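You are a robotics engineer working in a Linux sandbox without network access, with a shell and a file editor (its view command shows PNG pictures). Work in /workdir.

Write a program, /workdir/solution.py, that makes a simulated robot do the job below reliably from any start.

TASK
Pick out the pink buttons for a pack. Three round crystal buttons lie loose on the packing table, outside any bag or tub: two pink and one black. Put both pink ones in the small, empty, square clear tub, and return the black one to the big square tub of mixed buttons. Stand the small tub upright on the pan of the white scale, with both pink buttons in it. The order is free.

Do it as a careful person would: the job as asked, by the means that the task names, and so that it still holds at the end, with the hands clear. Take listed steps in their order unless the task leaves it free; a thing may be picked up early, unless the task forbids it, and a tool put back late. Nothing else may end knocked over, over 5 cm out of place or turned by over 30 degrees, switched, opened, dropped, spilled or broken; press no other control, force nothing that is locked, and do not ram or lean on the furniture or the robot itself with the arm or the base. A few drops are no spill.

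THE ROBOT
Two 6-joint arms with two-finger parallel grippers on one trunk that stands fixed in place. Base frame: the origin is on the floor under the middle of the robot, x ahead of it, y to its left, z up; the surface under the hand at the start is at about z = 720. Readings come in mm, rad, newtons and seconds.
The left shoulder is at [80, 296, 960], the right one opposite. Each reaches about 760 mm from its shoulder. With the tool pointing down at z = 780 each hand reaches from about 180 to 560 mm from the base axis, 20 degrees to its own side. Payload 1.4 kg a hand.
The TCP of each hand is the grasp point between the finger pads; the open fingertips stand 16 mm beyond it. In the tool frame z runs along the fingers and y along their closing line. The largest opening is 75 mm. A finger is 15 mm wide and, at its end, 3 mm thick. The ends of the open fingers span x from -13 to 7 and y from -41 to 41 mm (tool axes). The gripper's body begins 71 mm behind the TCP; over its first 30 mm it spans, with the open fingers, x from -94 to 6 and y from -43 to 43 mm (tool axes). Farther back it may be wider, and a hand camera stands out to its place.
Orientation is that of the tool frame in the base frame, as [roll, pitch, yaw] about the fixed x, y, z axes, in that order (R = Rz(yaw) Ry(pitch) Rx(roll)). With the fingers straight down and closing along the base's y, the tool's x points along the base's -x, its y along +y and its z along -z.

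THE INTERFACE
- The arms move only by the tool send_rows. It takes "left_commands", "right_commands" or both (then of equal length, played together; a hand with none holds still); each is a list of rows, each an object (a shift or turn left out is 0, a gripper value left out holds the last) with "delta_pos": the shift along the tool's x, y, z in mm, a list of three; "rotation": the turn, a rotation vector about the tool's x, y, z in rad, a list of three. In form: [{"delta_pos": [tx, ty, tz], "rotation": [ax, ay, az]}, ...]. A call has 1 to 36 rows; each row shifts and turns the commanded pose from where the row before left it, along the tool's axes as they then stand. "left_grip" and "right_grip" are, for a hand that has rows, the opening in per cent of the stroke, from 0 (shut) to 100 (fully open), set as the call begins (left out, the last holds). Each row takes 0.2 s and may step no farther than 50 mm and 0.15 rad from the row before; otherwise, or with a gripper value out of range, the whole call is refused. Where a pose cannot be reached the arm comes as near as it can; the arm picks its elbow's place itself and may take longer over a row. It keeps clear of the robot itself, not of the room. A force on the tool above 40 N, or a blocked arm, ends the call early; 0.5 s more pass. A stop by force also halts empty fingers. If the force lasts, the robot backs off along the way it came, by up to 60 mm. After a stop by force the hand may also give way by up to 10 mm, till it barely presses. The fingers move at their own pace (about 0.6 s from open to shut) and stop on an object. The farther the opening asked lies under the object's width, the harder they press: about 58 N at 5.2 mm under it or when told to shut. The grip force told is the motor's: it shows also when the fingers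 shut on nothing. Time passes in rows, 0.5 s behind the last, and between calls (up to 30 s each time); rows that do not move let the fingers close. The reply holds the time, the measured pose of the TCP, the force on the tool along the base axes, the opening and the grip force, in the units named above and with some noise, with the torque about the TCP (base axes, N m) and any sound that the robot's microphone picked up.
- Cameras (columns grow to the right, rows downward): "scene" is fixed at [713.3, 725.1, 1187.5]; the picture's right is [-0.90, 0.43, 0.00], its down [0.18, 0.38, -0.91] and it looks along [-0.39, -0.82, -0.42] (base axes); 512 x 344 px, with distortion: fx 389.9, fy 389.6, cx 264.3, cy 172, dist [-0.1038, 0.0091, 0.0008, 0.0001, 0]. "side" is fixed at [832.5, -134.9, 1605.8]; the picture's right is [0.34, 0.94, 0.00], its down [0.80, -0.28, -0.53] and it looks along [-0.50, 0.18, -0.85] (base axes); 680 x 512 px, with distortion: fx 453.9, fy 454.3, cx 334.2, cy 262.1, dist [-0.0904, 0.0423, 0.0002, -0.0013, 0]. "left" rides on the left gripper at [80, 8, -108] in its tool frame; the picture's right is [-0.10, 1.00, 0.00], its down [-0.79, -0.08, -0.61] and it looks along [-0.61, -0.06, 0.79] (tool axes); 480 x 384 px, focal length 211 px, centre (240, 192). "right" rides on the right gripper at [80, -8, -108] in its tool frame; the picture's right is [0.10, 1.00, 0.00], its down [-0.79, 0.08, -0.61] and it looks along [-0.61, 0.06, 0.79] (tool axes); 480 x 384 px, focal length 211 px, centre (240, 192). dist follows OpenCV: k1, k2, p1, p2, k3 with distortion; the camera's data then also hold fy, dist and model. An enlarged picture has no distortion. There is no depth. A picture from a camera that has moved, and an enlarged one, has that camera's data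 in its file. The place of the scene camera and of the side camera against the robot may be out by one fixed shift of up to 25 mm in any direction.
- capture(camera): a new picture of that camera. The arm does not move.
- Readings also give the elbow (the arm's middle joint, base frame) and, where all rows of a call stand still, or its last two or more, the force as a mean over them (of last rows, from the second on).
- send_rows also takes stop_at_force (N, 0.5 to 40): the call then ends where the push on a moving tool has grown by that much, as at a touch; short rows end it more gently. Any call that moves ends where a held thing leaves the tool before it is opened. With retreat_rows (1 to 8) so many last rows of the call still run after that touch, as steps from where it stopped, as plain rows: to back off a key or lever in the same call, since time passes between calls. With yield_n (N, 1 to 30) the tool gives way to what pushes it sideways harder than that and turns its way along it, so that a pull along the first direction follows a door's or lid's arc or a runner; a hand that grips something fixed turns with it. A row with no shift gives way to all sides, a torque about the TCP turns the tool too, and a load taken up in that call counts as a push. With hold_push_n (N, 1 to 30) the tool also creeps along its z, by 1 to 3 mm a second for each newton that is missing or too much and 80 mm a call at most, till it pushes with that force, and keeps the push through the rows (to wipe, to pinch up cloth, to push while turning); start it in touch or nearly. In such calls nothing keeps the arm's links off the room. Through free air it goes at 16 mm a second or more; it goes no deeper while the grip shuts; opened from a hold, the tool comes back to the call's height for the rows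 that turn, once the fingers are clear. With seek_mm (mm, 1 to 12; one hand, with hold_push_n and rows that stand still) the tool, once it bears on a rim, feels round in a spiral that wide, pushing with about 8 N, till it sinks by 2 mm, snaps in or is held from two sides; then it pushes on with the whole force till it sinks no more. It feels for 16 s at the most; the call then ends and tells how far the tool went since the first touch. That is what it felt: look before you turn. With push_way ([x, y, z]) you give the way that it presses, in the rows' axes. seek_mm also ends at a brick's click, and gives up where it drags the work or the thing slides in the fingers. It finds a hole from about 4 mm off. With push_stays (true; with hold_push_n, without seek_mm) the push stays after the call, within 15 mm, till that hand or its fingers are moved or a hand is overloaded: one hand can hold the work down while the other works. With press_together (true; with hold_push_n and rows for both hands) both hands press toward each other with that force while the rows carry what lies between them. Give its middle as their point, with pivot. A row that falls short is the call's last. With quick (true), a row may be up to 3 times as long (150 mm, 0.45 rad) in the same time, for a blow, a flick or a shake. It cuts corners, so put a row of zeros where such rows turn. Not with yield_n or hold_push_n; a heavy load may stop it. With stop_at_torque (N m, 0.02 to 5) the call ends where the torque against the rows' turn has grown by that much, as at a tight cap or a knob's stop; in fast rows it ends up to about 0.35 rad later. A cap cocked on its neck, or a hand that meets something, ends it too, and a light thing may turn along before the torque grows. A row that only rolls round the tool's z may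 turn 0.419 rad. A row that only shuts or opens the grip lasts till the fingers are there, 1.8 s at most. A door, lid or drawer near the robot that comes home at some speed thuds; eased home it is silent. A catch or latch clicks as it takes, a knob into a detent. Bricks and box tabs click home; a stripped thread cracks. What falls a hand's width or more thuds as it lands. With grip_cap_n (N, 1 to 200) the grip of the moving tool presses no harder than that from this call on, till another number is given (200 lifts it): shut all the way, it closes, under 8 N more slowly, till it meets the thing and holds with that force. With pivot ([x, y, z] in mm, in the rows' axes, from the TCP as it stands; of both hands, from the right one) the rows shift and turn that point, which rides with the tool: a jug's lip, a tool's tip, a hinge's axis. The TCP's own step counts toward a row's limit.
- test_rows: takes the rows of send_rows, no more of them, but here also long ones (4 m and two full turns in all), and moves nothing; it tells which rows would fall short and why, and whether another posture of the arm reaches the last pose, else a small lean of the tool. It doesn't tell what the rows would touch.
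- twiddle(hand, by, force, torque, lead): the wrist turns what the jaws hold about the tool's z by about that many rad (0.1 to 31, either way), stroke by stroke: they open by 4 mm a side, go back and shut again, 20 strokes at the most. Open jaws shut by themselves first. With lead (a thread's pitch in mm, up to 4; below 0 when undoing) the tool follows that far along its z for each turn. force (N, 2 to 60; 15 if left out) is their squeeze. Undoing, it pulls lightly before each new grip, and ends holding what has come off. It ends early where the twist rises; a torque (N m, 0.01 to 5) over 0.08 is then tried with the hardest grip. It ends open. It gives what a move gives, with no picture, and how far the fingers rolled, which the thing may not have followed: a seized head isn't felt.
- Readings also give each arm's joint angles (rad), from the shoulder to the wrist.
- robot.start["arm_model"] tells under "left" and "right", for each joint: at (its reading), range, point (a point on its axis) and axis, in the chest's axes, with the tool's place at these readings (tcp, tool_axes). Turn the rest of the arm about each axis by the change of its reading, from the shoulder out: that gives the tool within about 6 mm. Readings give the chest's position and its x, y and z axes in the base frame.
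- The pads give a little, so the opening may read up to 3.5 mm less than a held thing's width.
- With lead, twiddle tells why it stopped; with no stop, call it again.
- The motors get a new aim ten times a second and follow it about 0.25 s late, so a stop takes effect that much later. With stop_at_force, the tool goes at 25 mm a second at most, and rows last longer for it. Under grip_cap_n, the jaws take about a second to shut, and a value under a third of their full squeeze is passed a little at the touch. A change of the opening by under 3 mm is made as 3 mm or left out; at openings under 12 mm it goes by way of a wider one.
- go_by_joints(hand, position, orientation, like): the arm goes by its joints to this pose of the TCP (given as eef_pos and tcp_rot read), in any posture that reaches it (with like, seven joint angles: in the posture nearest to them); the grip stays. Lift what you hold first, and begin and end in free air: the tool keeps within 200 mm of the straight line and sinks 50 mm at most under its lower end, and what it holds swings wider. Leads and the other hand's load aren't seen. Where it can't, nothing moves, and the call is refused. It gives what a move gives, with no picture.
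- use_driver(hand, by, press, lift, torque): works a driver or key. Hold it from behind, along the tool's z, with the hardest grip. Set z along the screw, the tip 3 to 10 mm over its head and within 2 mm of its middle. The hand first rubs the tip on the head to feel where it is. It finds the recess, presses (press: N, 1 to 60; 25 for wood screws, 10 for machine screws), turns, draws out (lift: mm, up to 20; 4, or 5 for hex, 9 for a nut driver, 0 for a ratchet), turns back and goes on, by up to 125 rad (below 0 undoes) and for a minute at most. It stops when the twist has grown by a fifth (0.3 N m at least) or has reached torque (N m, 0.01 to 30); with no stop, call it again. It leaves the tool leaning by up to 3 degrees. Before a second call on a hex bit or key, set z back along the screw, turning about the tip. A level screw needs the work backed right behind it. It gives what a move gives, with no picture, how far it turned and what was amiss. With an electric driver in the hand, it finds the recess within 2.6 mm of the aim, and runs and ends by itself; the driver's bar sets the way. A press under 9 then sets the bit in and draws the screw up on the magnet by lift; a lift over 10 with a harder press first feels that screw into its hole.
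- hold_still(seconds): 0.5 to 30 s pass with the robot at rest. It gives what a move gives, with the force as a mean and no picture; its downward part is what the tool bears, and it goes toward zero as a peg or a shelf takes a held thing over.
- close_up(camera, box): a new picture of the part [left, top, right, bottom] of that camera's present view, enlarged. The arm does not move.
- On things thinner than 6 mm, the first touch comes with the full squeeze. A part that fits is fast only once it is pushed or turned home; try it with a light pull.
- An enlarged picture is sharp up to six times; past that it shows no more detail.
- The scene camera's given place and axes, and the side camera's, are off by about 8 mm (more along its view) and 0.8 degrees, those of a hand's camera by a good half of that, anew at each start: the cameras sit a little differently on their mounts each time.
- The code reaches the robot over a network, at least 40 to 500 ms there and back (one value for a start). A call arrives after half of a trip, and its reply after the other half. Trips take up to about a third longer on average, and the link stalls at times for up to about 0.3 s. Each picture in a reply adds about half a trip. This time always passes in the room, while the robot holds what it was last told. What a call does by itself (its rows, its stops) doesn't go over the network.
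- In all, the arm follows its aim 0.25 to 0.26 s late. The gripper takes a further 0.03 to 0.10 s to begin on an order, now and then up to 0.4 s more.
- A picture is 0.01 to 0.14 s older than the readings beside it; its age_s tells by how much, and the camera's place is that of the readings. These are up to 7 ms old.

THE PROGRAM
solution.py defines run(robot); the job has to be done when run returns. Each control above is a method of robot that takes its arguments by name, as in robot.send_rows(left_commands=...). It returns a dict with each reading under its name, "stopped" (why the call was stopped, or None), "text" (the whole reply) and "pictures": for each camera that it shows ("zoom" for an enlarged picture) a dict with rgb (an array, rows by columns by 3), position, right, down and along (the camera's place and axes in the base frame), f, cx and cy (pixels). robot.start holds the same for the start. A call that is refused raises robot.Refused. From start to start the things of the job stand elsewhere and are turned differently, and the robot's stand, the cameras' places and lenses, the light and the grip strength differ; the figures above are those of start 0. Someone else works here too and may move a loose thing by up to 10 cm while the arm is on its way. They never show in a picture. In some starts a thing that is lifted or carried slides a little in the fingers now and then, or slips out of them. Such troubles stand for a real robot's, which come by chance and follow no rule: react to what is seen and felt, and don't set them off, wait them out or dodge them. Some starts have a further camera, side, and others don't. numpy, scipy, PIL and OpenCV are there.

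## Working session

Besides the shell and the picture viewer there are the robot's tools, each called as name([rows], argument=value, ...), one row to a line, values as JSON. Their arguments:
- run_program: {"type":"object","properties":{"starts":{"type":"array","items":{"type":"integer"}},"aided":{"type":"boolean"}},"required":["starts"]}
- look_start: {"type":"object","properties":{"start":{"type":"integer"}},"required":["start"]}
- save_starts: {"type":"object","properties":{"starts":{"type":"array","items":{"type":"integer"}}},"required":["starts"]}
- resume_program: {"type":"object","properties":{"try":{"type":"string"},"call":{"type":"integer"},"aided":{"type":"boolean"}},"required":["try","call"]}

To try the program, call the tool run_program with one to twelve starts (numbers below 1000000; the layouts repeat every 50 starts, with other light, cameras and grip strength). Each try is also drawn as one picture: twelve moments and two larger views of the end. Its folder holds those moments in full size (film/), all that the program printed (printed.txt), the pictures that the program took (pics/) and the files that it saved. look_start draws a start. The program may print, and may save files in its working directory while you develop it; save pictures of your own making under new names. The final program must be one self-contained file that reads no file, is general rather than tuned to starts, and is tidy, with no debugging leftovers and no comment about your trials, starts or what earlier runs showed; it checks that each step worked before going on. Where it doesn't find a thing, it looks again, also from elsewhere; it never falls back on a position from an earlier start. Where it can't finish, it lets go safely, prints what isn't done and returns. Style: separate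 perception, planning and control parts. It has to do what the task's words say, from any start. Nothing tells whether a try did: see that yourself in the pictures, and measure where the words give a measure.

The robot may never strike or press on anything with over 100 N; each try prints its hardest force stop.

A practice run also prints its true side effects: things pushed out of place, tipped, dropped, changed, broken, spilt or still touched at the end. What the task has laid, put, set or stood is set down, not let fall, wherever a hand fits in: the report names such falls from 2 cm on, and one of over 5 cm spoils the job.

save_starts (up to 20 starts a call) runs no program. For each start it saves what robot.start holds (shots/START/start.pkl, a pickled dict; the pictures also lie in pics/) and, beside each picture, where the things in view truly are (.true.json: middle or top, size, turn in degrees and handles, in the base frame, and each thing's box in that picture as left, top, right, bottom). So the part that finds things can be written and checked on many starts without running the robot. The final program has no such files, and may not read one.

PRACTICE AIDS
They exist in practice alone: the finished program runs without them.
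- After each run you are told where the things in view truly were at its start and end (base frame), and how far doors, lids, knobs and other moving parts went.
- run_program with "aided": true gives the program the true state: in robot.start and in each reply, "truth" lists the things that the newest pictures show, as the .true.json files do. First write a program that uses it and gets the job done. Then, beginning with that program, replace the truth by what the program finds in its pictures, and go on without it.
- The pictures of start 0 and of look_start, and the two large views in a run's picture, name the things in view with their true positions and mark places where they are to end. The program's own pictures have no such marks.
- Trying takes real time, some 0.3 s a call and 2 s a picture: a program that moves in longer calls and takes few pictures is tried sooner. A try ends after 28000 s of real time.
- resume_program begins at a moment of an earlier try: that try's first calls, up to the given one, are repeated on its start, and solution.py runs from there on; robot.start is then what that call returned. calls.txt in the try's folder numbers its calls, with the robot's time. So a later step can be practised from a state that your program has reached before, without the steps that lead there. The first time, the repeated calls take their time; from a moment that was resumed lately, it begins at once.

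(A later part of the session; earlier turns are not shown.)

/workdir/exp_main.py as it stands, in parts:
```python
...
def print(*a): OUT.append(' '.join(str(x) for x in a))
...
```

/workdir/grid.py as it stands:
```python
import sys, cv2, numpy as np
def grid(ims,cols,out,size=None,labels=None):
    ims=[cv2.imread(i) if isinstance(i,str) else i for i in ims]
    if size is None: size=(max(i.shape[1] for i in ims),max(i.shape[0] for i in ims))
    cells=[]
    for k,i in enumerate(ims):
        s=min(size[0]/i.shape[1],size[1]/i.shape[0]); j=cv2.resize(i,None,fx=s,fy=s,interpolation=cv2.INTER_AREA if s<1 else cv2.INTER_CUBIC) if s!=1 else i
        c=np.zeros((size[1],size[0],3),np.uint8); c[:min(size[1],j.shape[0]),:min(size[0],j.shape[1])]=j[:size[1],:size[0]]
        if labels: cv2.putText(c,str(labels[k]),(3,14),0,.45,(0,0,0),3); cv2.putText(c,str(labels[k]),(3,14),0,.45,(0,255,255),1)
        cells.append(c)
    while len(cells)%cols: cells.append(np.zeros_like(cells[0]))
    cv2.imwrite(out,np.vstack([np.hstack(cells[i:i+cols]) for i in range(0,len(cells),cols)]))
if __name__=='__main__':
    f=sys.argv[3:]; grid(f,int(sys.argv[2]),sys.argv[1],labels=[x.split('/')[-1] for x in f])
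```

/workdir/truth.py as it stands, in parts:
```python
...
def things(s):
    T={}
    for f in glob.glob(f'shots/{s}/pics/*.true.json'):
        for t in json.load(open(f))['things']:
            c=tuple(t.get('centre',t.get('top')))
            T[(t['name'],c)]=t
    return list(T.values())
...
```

```bash
cd /workdir && cat src/e_outlines.py src/f_world.py
```

```text
# ---- Tubs and scale ----------------------------------------------------------------------------------

@dataclass(frozen=True)
class Loop:
    """A level rectangle with rounded corners, in the frame of the thing that it belongs to."""
    length: float
    width: float
    corner: float
    height: float
    centre: tuple = (0.0, 0.0)
    near_side_only: bool = False

    def trace(self, count):
        """Evenly spaced points along the loop and the outward normals there."""
        angles = np.linspace(0, 2 * np.pi, 160, endpoint=False) + np.pi / 160
        normals = np.c_[np.cos(angles), np.sin(angles)]
        dense = np.sign(normals) * (np.array([self.length, self.width]) / 2 - self.corner) + self.corner * normals
        dense, normals = np.vstack([dense, dense[:1]]), np.vstack([normals, normals[:1]])
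        run = np.r_[0, np.cumsum(np.linalg.norm(np.diff(dense, axis=0), axis=1))]
        at = (np.arange(count) + 0.5) * run[-1] / count
        x, y, u, v = (np.interp(at, run, column) for column in np.hstack([dense, normals]).T)
        return np.c_[x + self.centre[0], y + self.centre[1], np.full(count, self.height)], np.c_[u, v, np.zeros(count)]


# How well an amount of speckle suits a thing's inside, as the points of a curve.
PLAIN, HEAPED = ((0.2, 0.5), (1, 0)), ((0.25, 0.5), (0, 1))


@dataclass(frozen=True)
class Shape:
    """How a thing is known: its lines (first the upper edge), how speckled it is inside, and a dark mark on it."""
    name: str
    loops: tuple
    period: float
    filling: tuple = PLAIN
    mark: Loop = None

    def trace(self, eye=(0.0, 0.0, 0.0)):
        """The points and normals of the lines that show to an eye at that place in the thing's frame."""
        parts = []
        for loop in self.loops:
            points, normals = loop.trace(64 if loop.length > 100 else 32)
            shows = (((eye - points) * normals).sum(axis=1) > 70) | (not loop.near_side_only)
            parts.append((points[shows], normals[shows]))
        return tuple(map(np.vstack, zip(*parts)))


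SMALL_TUB = Shape("small tub", (Loop(109, 109, 17, 49), Loop(87, 87, 8, 2)), np.pi / 2)
BIG_TUB = Shape("big tub", (Loop(183, 195, 14, 67), Loop(165, 177, 8, 1, near_side_only=True)), np.pi, HEAPED)
TARE_KEY, DISPLAY = Loop(18, 18, 9, 19, (-86, -55)), Loop(24, 60, 2, 18, (-86, 0))
SCALE = Shape("scale", (Loop(220, 170, 20, 17), DISPLAY, TARE_KEY), 2 * np.pi, mark=TARE_KEY)
PINK, BLACK = (Shape(f"{colour} button", (Loop(14, 14, 7, BUTTON_HEIGHT),), 0.0) for colour in ("pink", "black"))


@dataclass(eq=False)
class Thing:
    """A shape standing on the table."""
    shape: Shape
    position: np.ndarray
    yaw: float = 0.0

    def place(self, points):
        return np.asarray(points, float) @ turn(UP * self.yaw).T + self.position

    def local(self, points):
        return (np.asarray(points, float) - self.position) @ turn(UP * self.yaw)

    def outside(self, points):
        """The level distance of points from the upper edge: negative inside it."""
        edge = self.shape.loops[0]
        beyond = np.abs(self.local(points)[..., :2]) - (np.array([edge.length, edge.width]) / 2 - edge.corner)
        return np.linalg.norm(np.maximum(beyond, 0), axis=-1) + np.minimum(beyond.max(axis=-1), 0) - edge.corner


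@dataclass(eq=False)
class Match:
    """A thing fitted to a view: points of the thing, and the pixel and normal of the line that each lies on."""
    thing: Thing
    view: View
    score: float
    points: np.ndarray
    pixels: np.ndarray
    normals: np.ndarray


class Texture:
    """Per pixel of a view: `lines`, whose modulus tells how cleanly a line runs there and whose argument is twice
    the angle of its normal, and `speckle`, which is near 1 in a heap of buttons and 0 on plain things."""

    def __init__(self, view):
        self.grey = cv2.GaussianBlur(log_image(view.rgb).mean(axis=2), (0, 0), 1.0)
        gradient = cv2.Sobel(self.grey, cv2.CV_32F, 1, 0) + 1j * cv2.Sobel(self.grey, cv2.CV_32F, 0, 1)
        parts = (gradient ** 2).real, (gradient ** 2).imag, np.abs(gradient) ** 2
        real, imaginary, energy = (cv2.GaussianBlur(part, (0, 0), 2.0) for part in parts)
        floor = 3 * np.percentile(energy[view.free > 0], 25) + 2e-4
        self.lines = (real + 1j * imaginary) / (energy + floor) * view.free
        real, imaginary, energy = (cv2.GaussianBlur(part, (0, 0), 3.0) for part in parts)
        disorder = energy - np.hypot(real, imaginary)
        self.speckle = disorder / (disorder + floor + 0.01)


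def propose_outlines(view, texture, shape, region, count):
    """The places and turns at which four straight lines best suit the sides of the shape's upper edge."""
    edge = shape.loops[0]
    step = 1.0 + edge.width / 100
    plan = Plan(view, region, TABLE_Z + edge.height, step)
    sampled = plan.sample(texture.lines.real) + 1j * plan.sample(texture.lines.imag)
    normal = np.dstack([np.cos(np.angle(sampled) / 2), np.sin(np.angle(sampled) / 2)])
    along_x, along_y = ((change * normal).sum(axis=2) for change in np.gradient(plan.pixels, axis=(0, 1)))
    level = np.abs(sampled) * np.exp(2j * np.arctan2(along_y, along_x))
    size, middle = int(np.hypot(*level.shape)), (np.array(level.shape[::-1]) - 1) / 2
    window = (int(0.7 * edge.width / step),) * 2
    share = cv2.blur(plan.valid.astype(np.float32), window)
    speckle = cv2.blur(plan.sample(texture.speckle) * plan.valid, window) / (share + 1e-3)
    filling = np.minimum(np.interp(speckle, *shape.filling), share > 0.3).astype(np.float32)
    found = []
    for yaw in np.arange(0, min(shape.period, np.pi), np.radians(4)):
        spin = np.array([[np.cos(yaw), np.sin(yaw)], [-np.sin(yaw), np.cos(yaw)]])
        to_plan = np.c_[spin, middle - spin @ [size / 2, size / 2]]
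        facing = (level * np.exp(-2j * yaw)).real
        sides = []
        for axis, (reach, span) in enumerate(((edge.length, edge.width), (edge.width, edge.length))):
            evidence = np.where(plan.valid, np.abs(level) * (np.maximum(facing * (1 - 2 * axis), 0)
                                                             / (np.abs(level) + 1e-6)) ** 6, 0.3).astype(np.float32)
            evidence = cv2.warpAffine(evidence, to_plan, (size, size), flags=cv2.WARP_INVERSE_MAP)
            straight, slack = int((span - 2 * edge.corner) / step) | 1, int(0.04 * reach / step) * 2 + 1
            evidence = cv2.blur(evidence, (1, straight) if axis else (straight, 1))
            evidence = cv2.dilate(evidence, np.ones((1, slack) if axis else (slack, 1)))
            sides += [np.roll(evidence, sign * round(reach / 2 / step), axis) for sign in (-1, 1)]
        score = cv2.blur(np.prod(np.array(sides) + 0.05, axis=0), (3, 3))
        score *= cv2.warpAffine(filling, to_plan, (size, size), flags=cv2.WARP_INVERSE_MAP)
        for _ in range(2):
            _, best, _, peak = cv2.minMaxLoc(score)
            column, row = to_plan @ [*peak, 1]
            found.append((best, Thing(shape, at_height(plan.point(row, column), TABLE_Z), yaw)))
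            cv2.circle(score, peak, 15, 0, -1)
    chosen = []
    for _, thing in sorted(found, key=lambda item: -item[0]):
        if all(flat_distance(thing.position, other.position) > 20 or abs(wrap(thing.yaw - other.yaw, np.pi / 2)) > 0.2
               for other in chosen):
            chosen.append(thing)
    return chosen[:count]


def fit_outline(view, texture, thing, looseness=1.0):
    """Move the thing onto the lines near it. It may also rise and lean a little, since the camera's pose is unsure."""
    model, normals = thing.shape.trace(thing.local(view.position))
    spread = np.array([8.0, 8.0, 0.08, 8.0, 0.04, 0.04]) * looseness

    def posed(change, points):
        lean = turn([change[4], change[5], change[2]])
        return (thing.place(points) - thing.position) @ lean.T + thing.position + change[[0, 1, 3]]

    pixels = view.project(thing.place(model))
    tangents = view.project(thing.place(model + np.cross(UP, normals))) - pixels
    across = tangents[:, ::-1] * [1, -1] / np.maximum(np.linalg.norm(tangents, axis=1, keepdims=True), 1e-6)
    slopes = np.array([((view.project(posed(0.1 * change, model)) - pixels) * across).sum(axis=1) * 10
                       for change in np.diag(spread)])
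    reach = int(25 / view.pixel_size(thing.position)) + 2
    probes = np.moveaxis(pixels[:, None] + np.arange(-reach, reach + 1)[:, None] * across[:, None], -1, 0)[::-1]
    sampled = map_coordinates(texture.lines, probes, order=1) * ((across @ [1, -1j]) ** 2)[:, None]
    profiles = np.abs(sampled) * np.maximum(np.cos(np.angle(sampled)), 0) ** 4
    if thing.shape.filling is HEAPED:  # the far rim stands clear of the heap, whose own edge must not pass for it
        far = ((thing.local(view.position) - model) * normals).sum(axis=1) < -40
        profiles[far] *= 1 - map_coordinates(texture.speckle, probes[:, far], order=1)
    seen = view.sees(thing.place(model))
    if seen.mean() < 0.4:
        return None

    def support(changes, blur):
        smooth = gaussian_filter1d(profiles[seen], blur / view.pixel_size(thing.position), axis=1)
        columns = changes @ slopes[:, seen] + reach
        return map_coordinates(smooth, [np.broadcast_to(np.arange(seen.sum()), columns.shape), columns], order=1)

    best, moves = np.zeros(6), np.array(list(itertools.product((0, -1, 1), repeat=6)))
    for stride in (0.5, 0.5, 0.5, 0.25, 0.25, 0.25, 0.12, 0.12, 0.06, 0.06):
        changes = best + stride * moves
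        values = support(changes, max(1.0, 5 * stride)).mean(axis=1) - 0.01 * (changes[:, 3:] ** 2).sum(axis=1)
        best = changes[values.argmax()]
    fits = np.zeros(len(model))
    fits[seen] = support(best[None], 0.5)[0]
    change, good = best * spread, fits > 0.4
    fitted = Thing(thing.shape, thing.position + [change[0], change[1], 0.0], thing.yaw + change[2])
    score = np.where(seen, fits, 0.25).mean() - 0.01 * (best[3:] ** 2).sum()

    def read(image, points):
        points = posed(change, points)
        values = map_coordinates(image, view.project(points).T[::-1], order=1)[view.sees(points)]
        return values.mean() if len(values) > 0.3 * len(points) else np.nan

    interior = np.vstack([model[:64] * [size, size, 0.7] for size in (0.15, 0.35, 0.55)])
    if not np.interp(read(texture.speckle, interior), *thing.shape.filling) > 0.5:
        return None
    if thing.shape.mark:
        rim, outward = thing.shape.mark.trace(16)
        if not read(texture.grey, rim + 5 * outward) - read(texture.grey, rim - 3 * outward) > 0.25:
            score *= 0.5
    return Match(fitted, view, score, model[good], view.project(posed(change, model[good])), across[good])


def find_outline(view, texture, shape, region, looseness=1.0):
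    """The best fits of a shape in a view, best first."""
    matches = []
    for proposal in propose_outlines(view, texture, shape, region, 5):
        turns = np.arange(0, shape.period - 0.1, np.pi if shape.mark else np.pi / 2)
        fits = [fit_outline(view, texture, Thing(shape, proposal.position, proposal.yaw + extra), looseness)
                for extra in turns]
        matches += sorted(filter(None, fits), key=lambda match: -match.score)[:1]
    return sorted(matches, key=lambda match: -match.score)


# ---- What is known of the table ----------------------------------------------------------------------

def spot_match(spot, thing=None):
    thing = thing or Thing(PINK if spot.colour == "pink" else BLACK, at_height(spot.position, TABLE_Z))
    return Match(thing, spot.view, 1.0, np.tile([0, 0, BUTTON_HEIGHT / 2], (2, 1)), np.tile(spot.pixel, (2, 1)), np.eye(2))


def groups_of(matches, radius, threshold):
    """The matches sorted into groups that show one thing each, best supported first."""
    def alike(a, b):
        turned = wrap(a.yaw - b.yaw, a.shape.period if a.shape.mark else np.pi / 2)
        return a.shape is b.shape and flat_distance(a.position, b.position) < radius and abs(turned) < 0.25

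    groups, left = [], sorted(matches, key=lambda match: -match.score)
    while left:
        group = max(([match for match in left if alike(seed.thing, match.thing)] for seed in left),
                    key=lambda members: sum(match.score - threshold for match in members))
        groups.append(group)
        left = [match for match in left if match not in group]
    return groups


class World:
    """Where the things stand, worked out together with the errors of the arms from everything seen and felt."""

    def __init__(self, models):
        self.models = models
        self.things = {}
        self.buttons = []
        self.matches = []
        self.fingertips = {}
        self.touches = {side: [] for side in models}

    def add_fingertips(self, view, pixels):
        toes = TOE + np.outer([-1, 1], [0, view.opening / 2 + 1.25, 0]) - [0, 0, 0.5]
        self.fingertips[view.model.side] = toes, (pixels - view.centre) / view.focal

    def adjust(self):
        """Least squares over the things' places and the arms' errors, with little weight on what disagrees."""
        things = list(dict.fromkeys(match.thing for match in self.matches))
        models = list(self.models.values())
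        parts = [self._residuals(model, things) for model in models]
        spread = np.concatenate([model.ERROR_SPREAD for model in models] + [[100.0, 100.0, 1.0]] * len(things))
        places = np.array([(*thing.position[:2], thing.yaw) for thing in things]).ravel()
        state = np.concatenate([model.errors for model in models] + [places])
        prior = np.concatenate([np.zeros(len(state) - len(places)), places])
        group = np.concatenate([labels + 1000 * index for index, (_, labels) in enumerate(parts)])

        def residuals(values):
            *errors, where = np.split(values, len(ArmModel.ERROR_SPREAD) * np.arange(1, len(models) + 1))
            for model, own in zip(models, errors):
                model.errors = own
            return np.concatenate([function(where.reshape(-1, 3)) for function, _ in parts])

        for tolerance in (12, 6, 3, 2, 2):
            error = residuals(state)
            weight = (1 + np.bincount(group, error ** 2)[group] / tolerance ** 2) ** -0.5
            slopes = np.array([(residuals(state + 1e-3 * change) - error) * 1e3 * weight for change in np.diag(spread)])
            pull = slopes @ (error * weight) + (state - prior) / spread
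            state = state - spread * np.linalg.solve(slopes @ slopes.T + np.eye(len(state)), pull)
        residuals(state)
        for thing, (x, y, yaw) in zip(things, state[len(state) - len(places):].reshape(-1, 3)):
            thing.position, thing.yaw = np.array([x, y, thing.position[2]]), yaw

    def _residuals(self, model, things):
        """One arm's misfits, in units of their noise, as a function of the things' places; and their groups."""
        matches = [match for match in self.matches if match.view.model is model]
        touches = self.touches[model.side]
        toes, toe_rays = self.fingertips.get(model.side, (np.zeros((0, 3)), np.zeros((0, 2))))
        if not matches:
            return lambda places: np.zeros(0), np.zeros(0, int)
        readings = [np.array(column) for column in zip(*[match.view.reading for match in matches], *touches)]
        counts = np.array([len(match.points) for match in matches])
        owner = np.repeat(np.arange(len(matches)), counts)
        which = np.array([things.index(match.thing) for match in matches])[owner]
        height = np.array([match.thing.position[2] for match in matches])[owner]
        points, normals = (np.vstack([getattr(match, name) for match in matches]) for name in ("points", "normals"))
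        rays = np.vstack([(match.pixels - match.view.centre) / match.view.focal for match in matches])
        distance = np.array([np.linalg.norm(match.view.position - match.thing.position) for match in matches])
        weight = (distance / (0.3 + 0.005 * distance) * np.sqrt(np.minimum(6 / counts, 1)))[owner]

        def function(places):
            tcp, tool = model.true_tool(*readings)
            lens, camera = model.camera(tcp[:len(matches)], tool[:len(matches)])
            placed = apply(turn(np.outer(places[:, 2], UP))[which], points) + np.c_[places[which, :2], height]
            seen = apply(camera.transpose(0, 2, 1)[owner], placed - lens[owner])
            mount, mount_axes = model.camera(np.zeros(3), np.eye(3))
            tips = (toes - mount) @ mount_axes
            return np.concatenate([((seen[:, :2] / seen[:, 2:] - rays) * normals).sum(axis=1) * weight,
                                   (tcp + tool @ TOE)[len(matches):, 2] - TABLE_Z,
                                   (tips[:, :2] / tips[:, 2:] - toe_rays).ravel() * 700])

        return function, np.r_[owner, len(matches) + np.arange(len(touches) + toe_rays.size)]

    def is_loose(self, spot, margin=0.0):
        """Whether the spot lies on the bare table: not on the scale, in a tub or behind the heap."""
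        sight = spot.view.position - spot.position
        line = spot.position + np.outer(np.linspace(0, 30, 6) / sight[2], sight)
        return all(thing.outside(line if shape is BIG_TUB else line[:1]).min() > margin - (0 if shape is SCALE else 10)
                   for shape, thing in self.things.items())

    def take_survey(self, views):
        """Find all things afresh in views that cover the table: roughly first, then with the arms' errors known."""
        textures = {view: Texture(view) for view in views}
        spots = [spot for view in views for spot in find_spots(view, WORK_AREA)]
        earlier, self.things = list(self.matches), {}
        for shape in (SCALE, SMALL_TUB, BIG_TUB):
            found = [match for view in views for match in find_outline(view, textures[view], shape, WORK_AREA)[:2]
                     if match.score > 0.5 and self.is_vacant(match.thing)]
            for group in groups_of(found, 65, 0.5)[:1]:
                self.things[shape] = self._adopt(group[:1] + [match for match in group[1:] if match.score > 0.7])
        self._choose_buttons([spot for spot in spots if self.is_loose(spot, 30)], 60)
        self.adjust()
        for view in views:
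            view.locate()
        self.matches, rough, self.things = earlier, self.things, {}
        for shape, thing in rough.items():
            guesses = [match.thing for view in views if view.sees(thing.position[None])
                       for match in find_outline(view, textures[view], shape, around(thing.position, 220), 0.6)[:1]]
            fits = [[match for match in (fit_outline(view, textures[view], guess, 0.4) for view in views)
                     if match and match.score > 0.55] for guess in guesses + [thing]]
            best = max(fits, key=lambda group: sum(match.score - 0.55 for match in group))
            if sum(match.score - 0.55 for match in best) > 0.08:
                self.things[shape] = self._adopt(best)
        for spot in spots:
            spot.position = spot.view.point_at(spot.pixel, BUTTON_Z)
        self._choose_buttons([spot for spot in spots if self.is_loose(spot)], 20)
        self.adjust()

    def is_vacant(self, thing):
        return all(other.outside(thing.position) > 20 for other in self.things.values() if other.shape is not thing.shape)

    def _choose_buttons(self, spots, radius):
        groups = groups_of([spot_match(spot) for spot in spots], radius, 0.0)
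        self.groups = groups
        self.buttons = [self._adopt(group) for shape, count in ((PINK, 2), (BLACK, 1))
                        for group in [group for group in groups if group[0].thing.shape is shape][:count]]

    def _adopt(self, matches):
        thing = max(matches, key=lambda match: match.score).thing
        for match in matches:
            self._attach(match, thing)
        return thing

    def _attach(self, match, thing):
        """Count the match as a sight of this thing, whichever way round its symmetry let it be fitted."""
        quarters = round((match.thing.yaw - thing.yaw) / (np.pi / 2))
        match.points = match.points @ turn(UP * quarters * np.pi / 2).T
        if quarters % 2:
            edge = thing.shape.loops[0]
            match.points = match.points * [edge.length / edge.width, edge.width / edge.length, 1]
        match.thing = thing
        self.matches.append(match)
```

```bash
cd /workdir && cat src/m_arm.py dev.py exp_survey.py exp_probe.py t12.py
```

```text
# ======================================================================================================
# Control
# ======================================================================================================

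class Setback(Exception):
    """A step did not go as planned; the job goes on from what is seen next."""


class Arm:
    """Moves one arm to true poses and takes its pictures."""

    def __init__(self, robot, model):
        self.robot, self.model, self.side = robot, model, model.side
        self.note(robot.start)

    def note(self, reply):
        self.joints = np.array(reply[f"{self.side}_joint angles"], float)[self.model.used]
        self.read_tcp, self.read_axes = tool_reading(reply, self.side)
        self.opening = reply[f"{self.side}_width"]
        return reply

    @property
    def pose(self):
        tcp, axes = self.model.true_tool(self.joints[None], self.read_tcp[None], self.read_axes[None])
        return tcp[0], axes[0]

    def send(self, rows, opening=None, **options):
        if opening is not None:
            options[f"{self.side}_grip"] = 100 * opening / FULL_OPENING
        for first in range(0, len(rows), 36):
            reply = self.note(self.robot.send_rows(**{f"{self.side}_commands": rows[first:first + 36]}, **options))
            TRACE(self, rows, options, reply)
            if reply["stopped"]:
                raise Setback(f"the {self.side} arm was stopped: {reply['stopped']}")
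        return reply

    def rows_through(self, poses, stride):
        """Rows through true poses. They start from the measured pose, which takes up what the soft joints have lost."""
        read_tcp, read_axes, _, _ = self.model.forward(self.model.inverse(*map(np.array, zip(*poses)))[0])
        tcp, axes = (rows[0] for rows in self.model.forward(self.joints[None])[:2])
        rows = []
        for next_tcp, next_axes in zip(read_tcp, read_axes):
            shift, rotation = next_tcp - tcp, axes.T @ rotation_between(axes, next_axes)
            count = int(max(np.linalg.norm(shift) / stride, np.linalg.norm(rotation) / 0.12)) + 1
            for step in range(count):
                rows.append({"delta_pos": (shift @ axes @ turn(rotation * step / count) / count).tolist(),
                             "rotation": (rotation / count).tolist()})
            tcp, axes = next_tcp, next_axes
        return rows

    def move(self, poses, opening=None, stride=35.0, within=None):
        """Go through the poses and, if asked, make up for the joints' friction until the last is met that closely."""
        self.send(self.rows_through(poses, stride), opening)
        for _ in range(6 if within else 0):
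            if np.linalg.norm(self.pose[0] - poses[-1][0]) < within:
                break
            self.send(self.rows_through(poses[-1:], stride))

    def picture(self, box):
        return self.robot.close_up(camera=self.side, box=list(box))["pictures"]["zoom"]

    def view(self, picture):
        return HandView(picture, self.model, self.joints, self.opening)

    def look(self):
        """The half of the camera's view that the gripper leaves free, twice enlarged."""
        return self.view(stitch(self.picture((0, 0, 240, 192)), self.picture((240, 0, 480, 192))))


import glob, pickle, sys, numpy as np
np.set_printoptions(precision=1,suppress=True,linewidth=200)
exec(compile(''.join(open(f).read() for f in sorted(glob.glob('/workdir/src/[a-z]_*.py'))),'all','exec'))
def load(s,run='006'):
    st,log=pickle.load(open(f'/workdir/runs/{run}_start{s}/log.pkl','rb')); return st,log
def truth_of(T):
    D={(t['name'],tuple(t.get('centre',t.get('top')))):t for t in T}; return list(D.values())
def loose(T): return [at_height(t['centre'],BUTTON_Z) for t in truth_of(T) if t['name']=='crystal button' and t['foot_top_z'][1]==725]
def handview(l,pic):
    h,r=l[1],l[2]; v=View(pic); v.side=h; v.joints=np.array(r[h+'_joint angles'])[[0,1,3,4,5,6]]
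    v.tcp=np.array(r[h+'_eef_pos']); v.tool=Rotation.from_euler('xyz',r[h+'_tcp_rot']).as_matrix(); v.opening=r[h+'_width']
    v.hide_gripper(v.tcp,v.tool,v.opening,.05); return v
STARTS=[57,22,1,13,4,32,26,19]
AREA=((130,800),(-430,520))

NAMES={'small tub':'small tub','big tub':'square tub','scale':'button scale'}
def true_thing(T,shape):
    t=[t for t in T if t['name']==NAMES[shape.name]]
    return Thing(shape,at_height(t[0]['centre'],TABLE_Z),np.radians(t[0]['yaw']+(90 if shape is SCALE else 0))) if t else None
def draw(im,v,thing,col=(0,255,255)):
    for p in v.project(thing.place(thing.shape.trace()[0])): cv2.circle(im,(int(round(p[0])),int(round(p[1]))),1,col,-1)
S7=[1,2,5,7,11,14,22,23,29,33,36,38]
def surveyed(s,run='007'):
    st,log=load(s,run); M={h:ArmModel(st,h) for h in SIDES}; W=World(M); V=[]
    for h in SIDES:
        Z=[l for l in log if l[0]==h and len(l[3])==3]; px=find_fingertips([l[3][2] for l in Z])
        if px is not None: W.add_fingertips(HandView(Z[0][3][2],M[h],Z[0][1],Z[0][2]),px)
        else: print('no tips',s,h)
    V=[HandView(stitch(*l[3][:2]),M[l[0]],l[1],l[2]) for l in log]
    T=truth_of(st['truth']+sum([l[4] for l in log],[]))
    return W,V,T
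import pickle
def TRACE(*a): pass
def run(robot):
    A={h:Arm(robot,ArmModel(robot.start,h)) for h in SIDES}; log=[]
    def park(h): A[h].move([(np.array([250,430*SIDES[h],980.]),tool_axes(.44*SIDES[h],0))],75)
    park('right')
    for h,a in A.items():
        sg=SIDES[h]
        for k,(p,y,t) in enumerate([((270,220,990),0,0),((330,110,980),-50,12),((440,160,1000),-10,28),((350,190,1000),0,15),((380,290,930),15,22)]):
            a.move([(np.array([p[0],p[1]*sg,p[2]],float),tool_axes(np.radians(y*sg),np.radians(t)))],75)
            P=[robot.close_up(camera=h,box=b) for b in [[0,0,240,192],[240,0,480,192]]+([[160,110,320,238]] if k in(0,1,3) else [])]
            log.append((h,a.joints,a.opening,[p['pictures']['zoom'] for p in P],sum([p['truth'] for p in P],[])))
        park(h)
    pickle.dump((robot.start,log),open('log.pkl','wb'))
import pickle
OUT=[];LOG=[]
np.set_printoptions(precision=1,suppress=True,linewidth=200)
def TRACE(a,rows,options,r): pass
def run(robot):
    try: run2(robot)
    finally: open("out.txt","w").write("\n".join(OUT)); pickle.dump(LOG,open('log.pkl','wb'))
def run2(robot):
    A={h:Arm(robot,ArmModel(robot.start,h)) for h in SIDES}; R=np.radians
    A['left'].move([(np.array([250,430,980.]),tool_axes(.44,0))],75)
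    a=A['right']; a.move([(np.array([330,-150,900.]),tool_axes(0.5,0))],26)
    if robot.start['truth'] and any(t['name']=='small tub' and t['centre'][0]==247 for t in robot.start['truth']):
      for tilt in(-40,-30,-20,-10,0,15,30,45):
        o=f'tilt {tilt}:'
        for yaw in(0,30,60,75,90,105,120,140):
            ax=tool_axes(R(yaw),R(tilt)); P=lambda x:(np.array([x,-120,720.])-ax@(TOE if tilt>0 else HEEL),ax)
            if a.model.inverse(*P(300))[1][0]<0: o+=' ik '; continue
            rows=a.rows_through([P(300)],300); n=len(rows); rows+=[{'delta_pos':(np.array([-12,0,0])@ax).tolist()}]*min(14,36-n)
            t=robot.test_rows(left_commands=None,right_commands=rows)['text'] if False else robot.test_rows(right_commands=rows)['text']
            import re
            m=re.search(r'\(row (\d+): (.*?); short by ([\d.]+)',t)
            o+=f" {300-12*(int(m[1])-n)+float(m[3]):.0f}{'' if 'body' in m[2] else '*'}" if m else ' free'
        OUT.append(o)
    for h,a in A.items():
        sg=SIDES[h]
        for (x,y,tilt) in((330,250,6),(600,250,33)):
            ax=tool_axes(0,R(tilt)); a.move([(np.array([x,y*sg,870.]),ax)]); q=lambda:a.model.inverse(a.read_tcp,a.read_axes)[0][0]
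            c=q(); L=[(c,q())]
            for d in [-.07]+[.008]*8+[-.004]*5+[-.012]*4+[.002]*3:
                d=d*np.array([1,1,-1,1,1,1]); P,X,_,_=a.model.forward(np.array([c,c+d])); c=c+d
                a.send([{'delta_pos':((P[1]-P[0])@X[0]/2).tolist(),'rotation':(X[0].T@rotation_between(X[0],X[1])/2).tolist()}]*2); L.append((c,q()))
            LOG.append((h,x,np.array(L)))
        a.move([(np.array([250,430*sg,980.]),tool_axes(.44*sg,0))],75)
from dev import *
import time
from multiprocessing import Pool
NAMES['oblong tub']='oblong tub'
def one(s):
    cv2.setNumThreads(1)
    W,V,T=surveyed(s); t=time.time(); W.take_survey(V); o=f'{s:2d} {time.time()-t:.0f}s'
    for sh in(SMALL_TUB,BIG_TUB,SCALE):
        tt=true_thing(T,sh); th=W.things.get(sh)
        if th is None: o+=' | none'; continue
        sc=[m.score for m in W.matches if m.thing is th]
        o+=f' | {(th.position-tt.position)[:2].round()} {np.degrees(wrap(th.yaw-tt.yaw,sh.period)):.0f} n{len(sc)} {max(sc+[0]):.2f}' if tt else f' | ? {th.position[:2].round()}'
    B=loose(T)
    for g in W.groups:
        b=g[0].thing; d=min([b.position-x for x in B],key=lambda d:np.hypot(*d[:2]))[:2]
        o+=f' {b.shape.name[0]}{len(g)}{d.round() if np.hypot(*d)<25 else "!"+str(b.position[:2].round())}'
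    pickle.dump({h:m.errors for h,m in W.models.items()},open(f'v/err{s}.pkl','wb'))
    return o
np.set_printoptions(formatter={'float':lambda x:'%.0f'%x})
with Pool(2) as p:
    for o in p.imap(one,[int(a) for a in sys.argv[1:]] or S7): print(o)
```

View /workdir/start0/pics/000_side.png

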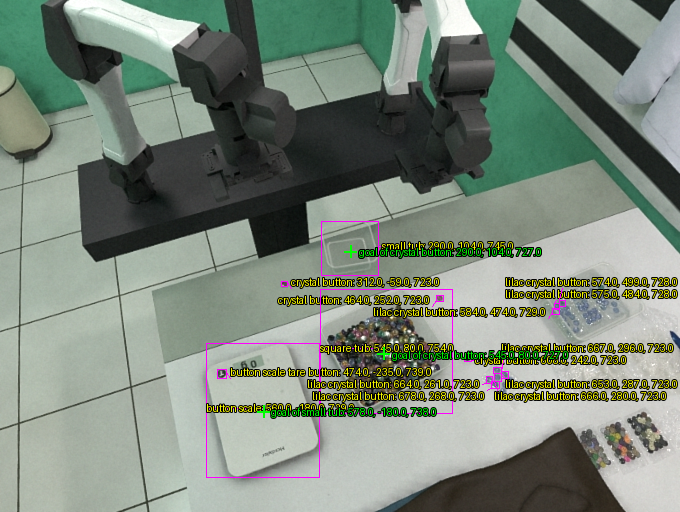

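```bash
cd /workdir && cat truth.py && python -c "
from truth import *
for t in things(0): 
    if t['name']!='crystal button' or t['foot_top_z'][1]==725: print({k:v for k,v in t.items() if k!='box'})
" | cut -c1-260; time python t12.py
```

```text
import json, glob, pickle, numpy as np
def things(s):
    T={}
    for f in glob.glob(f'shots/{s}/pics/*.true.json'):
        for t in json.load(open(f))['things']:
            c=tuple(t.get('centre',t.get('top')))
            T[(t['name'],c)]=t
    return list(T.values())
def start(s): return pickle.load(open(f'shots/{s}/start.pkl','rb'))
{'name': 'crystal button', 'centre': [464.0, 252.0, 723.0], 'size': [14.0, 14.0, 5.0], 'yaw': -145.0, 'tilt': 0, 'foot_top_z': [720.0, 725.0]}
{'name': 'small tub', 'centre': [290.0, 104.0, 745.0], 'size': [110.0, 110.0, 50.0], 'yaw': -99.0, 'tilt': 0, 'foot_top_z': [720.0, 770.0]}
{'name': 'crystal button', 'centre': [312.0, -59.0, 723.0], 'size': [14.0, 14.0, 5.0], 'yaw': -150.0, 'tilt': 0, 'foot_top_z': [720.0, 725.0]}
{'name': 'button scale pan', 'top': [578.0, -180.0, 738.0], 'size': [146.0, 140.0], 'yaw': -90.0}
{'name': 'crystal button', 'centre': [608.0, 242.0, 723.0], 'size': [14.0, 14.0, 5.0], 'yaw': 158.0, 'tilt': 0, 'foot_top_z': [720.0, 725.0]}
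{'name': 'square tub', 'centre': [545.0, 80.0, 754.0], 'size': [183.0, 195.0, 68.0], 'yaw': 7.0, 'tilt': 0, 'foot_top_z': [720.0, 788.0]}
{'name': 'button scale tare button', 'centre': [474.0, -235.0, 739.0], 'handles': [[474.0, -235.0, 741.0]], 'moves': 'slides', 'axis': [0.0, 0.0, -1.0], 'now': -0.0, 'shut_open': [0.0, 2.0]}
{'name': 'lilac crystal button', 'centre': [653.0, 287.0, 723.0], 'size': [14.0, 14.0, 5.0], 'yaw': -6.0, 'tilt': 2, 'foot_top_z': [720.0, 726.0]}
{'name': 'button scale', 'centre': [560.0, -180.0, 729.0], 'size': [170.0, 220.0, 18.0], 'yaw': -90.0, 'tilt': 0, 'foot_top_z': [720.0, 738.0]}
{'name': 'lilac crystal button', 'centre': [664.0, 261.0, 723.0], 'size': [14.0, 14.0, 5.0], 'yaw': 26.0, 'tilt': 2, 'foot_top_z': [720.0, 726.0]}
{'name': 'lilac crystal button', 'centre': [666.0, 280.0, 723.0], 'size': [14.0, 14.0, 5.0], 'yaw': 4.0, 'tilt': 0, 'foot_top_z': [720.0, 726.0]}
{'name': 'lilac crystal button', 'centre': [584.0, 474.0, 729.0], 'size': [14.0, 14.0, 5.0], 'yaw': 42.0, 'tilt': 12, 'foot_top_z': [725.0, 733.0]}
{'name': 'lilac crystal button', 'centre': [575.0, 484.0, 728.0], 'size': [14.0, 14.0, 5.0], 'yaw': 84.0, 'tilt': 2, 'foot_top_z': [725.0, 731.0]}
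{'name': 'lilac crystal button', 'centre': [667.0, 296.0, 723.0], 'size': [14.0, 14.0, 5.0], 'yaw': -76.0, 'tilt': 0, 'foot_top_z': [720.0, 726.0]}
{'name': 'lilac crystal button', 'centre': [678.0, 268.0, 723.0], 'size': [14.0, 14.0, 5.0], 'yaw': 86.0, 'tilt': 0, 'foot_top_z': [720.0, 726.0]}
{'name': 'lilac crystal button', 'centre': [574.0, 499.0, 728.0], 'size': [14.0, 14.0, 5.0], 'yaw': 55.0, 'tilt': 8, 'foot_top_z': [724.0, 732.0]}
 1 25s | [-20 -1] -1 n3 0.87 | [-17 1] 1 n6 0.75 | [-14 1] 1 n5 0.91 b6[-16 4] p5[-17 2] p4[-19 0]
 2 24s | [-19 -0] 1 n2 0.91 | [-14 1] -0 n3 0.72 | [-13 -2] 0 n3 0.90 p7[-13 -1] b3[-15 3] p2[-16 1] b2![576 384]
 5 26s | [-3 3] 1 n5 0.90 | [-2 8] 1 n5 0.73 | [5 6] 1 n5 0.82 p7[5 4] b5[-2 6] p3[-3 4]
 7 27s | [-2 1] -1 n5 0.76 | [-4 -1] -1 n5 0.65 | [-5 -0] -1 n2 0.87 b8[-1 -0] p5[-4 1] p5[-1 -2]
11 23s | [0 2] 2 n6 0.80 | [-3 4] 1 n7 0.77 | [2 7] 0 n4 0.77 p5[-6 0] b4[-5 2] p3[2 3]
14 21s | [-19 -2] -0 n4 0.92 | [-15 -5] -1 n4 0.74 | [-16 -6] -1 n2 0.83 p6[-16 -3] p6[-11 -3] b6[-12 -4]
22 25s | [-5 4] -1 n7 0.80 | [-8 4] 1 n3 0.65 | [-3 5] 1 n5 0.89 b6[-5 2] p6[-6 1] p5[-4 4]
23 25s | [-13 5] -1 n5 0.83 | [-13 7] 1 n6 0.78 | [-9 5] 0 n5 0.83 p7[-12 5] p2[-12 6] b2[-12 7]
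29 21s | [2 -5] -0 n2 0.83 | [-0 -5] -0 n5 0.71 | [-2 -7] -0 n2 0.84 p6[-2 -5] p4[1 -6] b3[2 -5] p2[18 13]
33 21s | [-11 -2] 0 n2 0.84 | [-10 -2] -0 n5 0.72 | [-14 -3] -1 n3 0.88 p4[-14 -0] p4[-6 -2] b4[-5 -1]
36 27s | [-3 -3] 1 n5 0.83 | none | [-4 -5] -0 n6 0.85 p6[-4 -4] p4[-1 -6] b3[-10 -9] p1![605 -19] p1![650 -37]
38 28s | [-1 0] 0 n4 0.90 | [-1 -0] 0 n6 0.79 | [0 1] -0 n6 0.87 p6[-1 1] b5[1 1] p3[2 1]
real	2m27.998s
user	4m48.590s
sys	0m2.249s
```

```bash
cd /workdir && cat t13.py && python t13.py 36 BIG_TUB; python -c "
from truth import *
for t in things(36): 
    if t['name'] not in('crystal button','lilac crystal button') or t['foot_top_z'][1]==725: print(t['name'],t.get('centre'),t.get('yaw'))
"; python - <<'E'
from truth import *
import collections
C=collections.Counter()
for s in range(40):
    for n in set(t['name'] for t in things(s)): C[n]+=1
print(C)
E
```

```text
from dev import *
from grid import grid
W,V,T=surveyed(int(sys.argv[1])); sh=eval(sys.argv[2]); ims=[];lab=[]
for v in V:
    M=find_outline(v,Texture(v),sh,WORK_AREA); im=v.rgb[...,::-1].copy()
    for m,c in zip(M[:2],((0,0,255),(255,0,0))):
        for p in m.pixels: cv2.circle(im,(int(p[0]),int(p[1])),2,c,-1)
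    ims.append(im); lab.append(' '.join(f'{m.score:.2f}{m.thing.position[:2].round()}' for m in M[:3]))
grid(ims,2,'v/a.png',size=(720,288),labels=lab)
crystal button [501.0, 304.0, 723.0] -20.0
small tub [328.0, 79.0, 745.0] 43.0
crystal button [407.0, -60.0, 723.0] -134.0
button scale pan None -90.0
crystal button [679.0, 216.0, 723.0] -129.0
square tub [656.0, 69.0, 754.0] 168.0
button scale tare button [474.0, -235.0, 739.0] None
button scale [560.0, -180.0, 729.0] -90.0
Counter({'small tub': 40, 'button scale tare button': 40, 'button scale pan': 40, 'crystal button': 40, 'square tub': 40, 'button scale': 38, 'lilac crystal button': 36, 'small zip bag': 13, 'oblong tub': 8, 'narrow zip bag of seven lilac buttons': 8, 'narrow zip bag of eight lilac buttons': 8, 'hanging shirt': 5, 'narrow zip bag of blue buttons': 4, 'narrow zip bag of lilac buttons and one teal': 3, 'narrow zip bag of lilac buttons and one blue': 3, 'narrow zip bag of blue and lilac buttons': 1})
```

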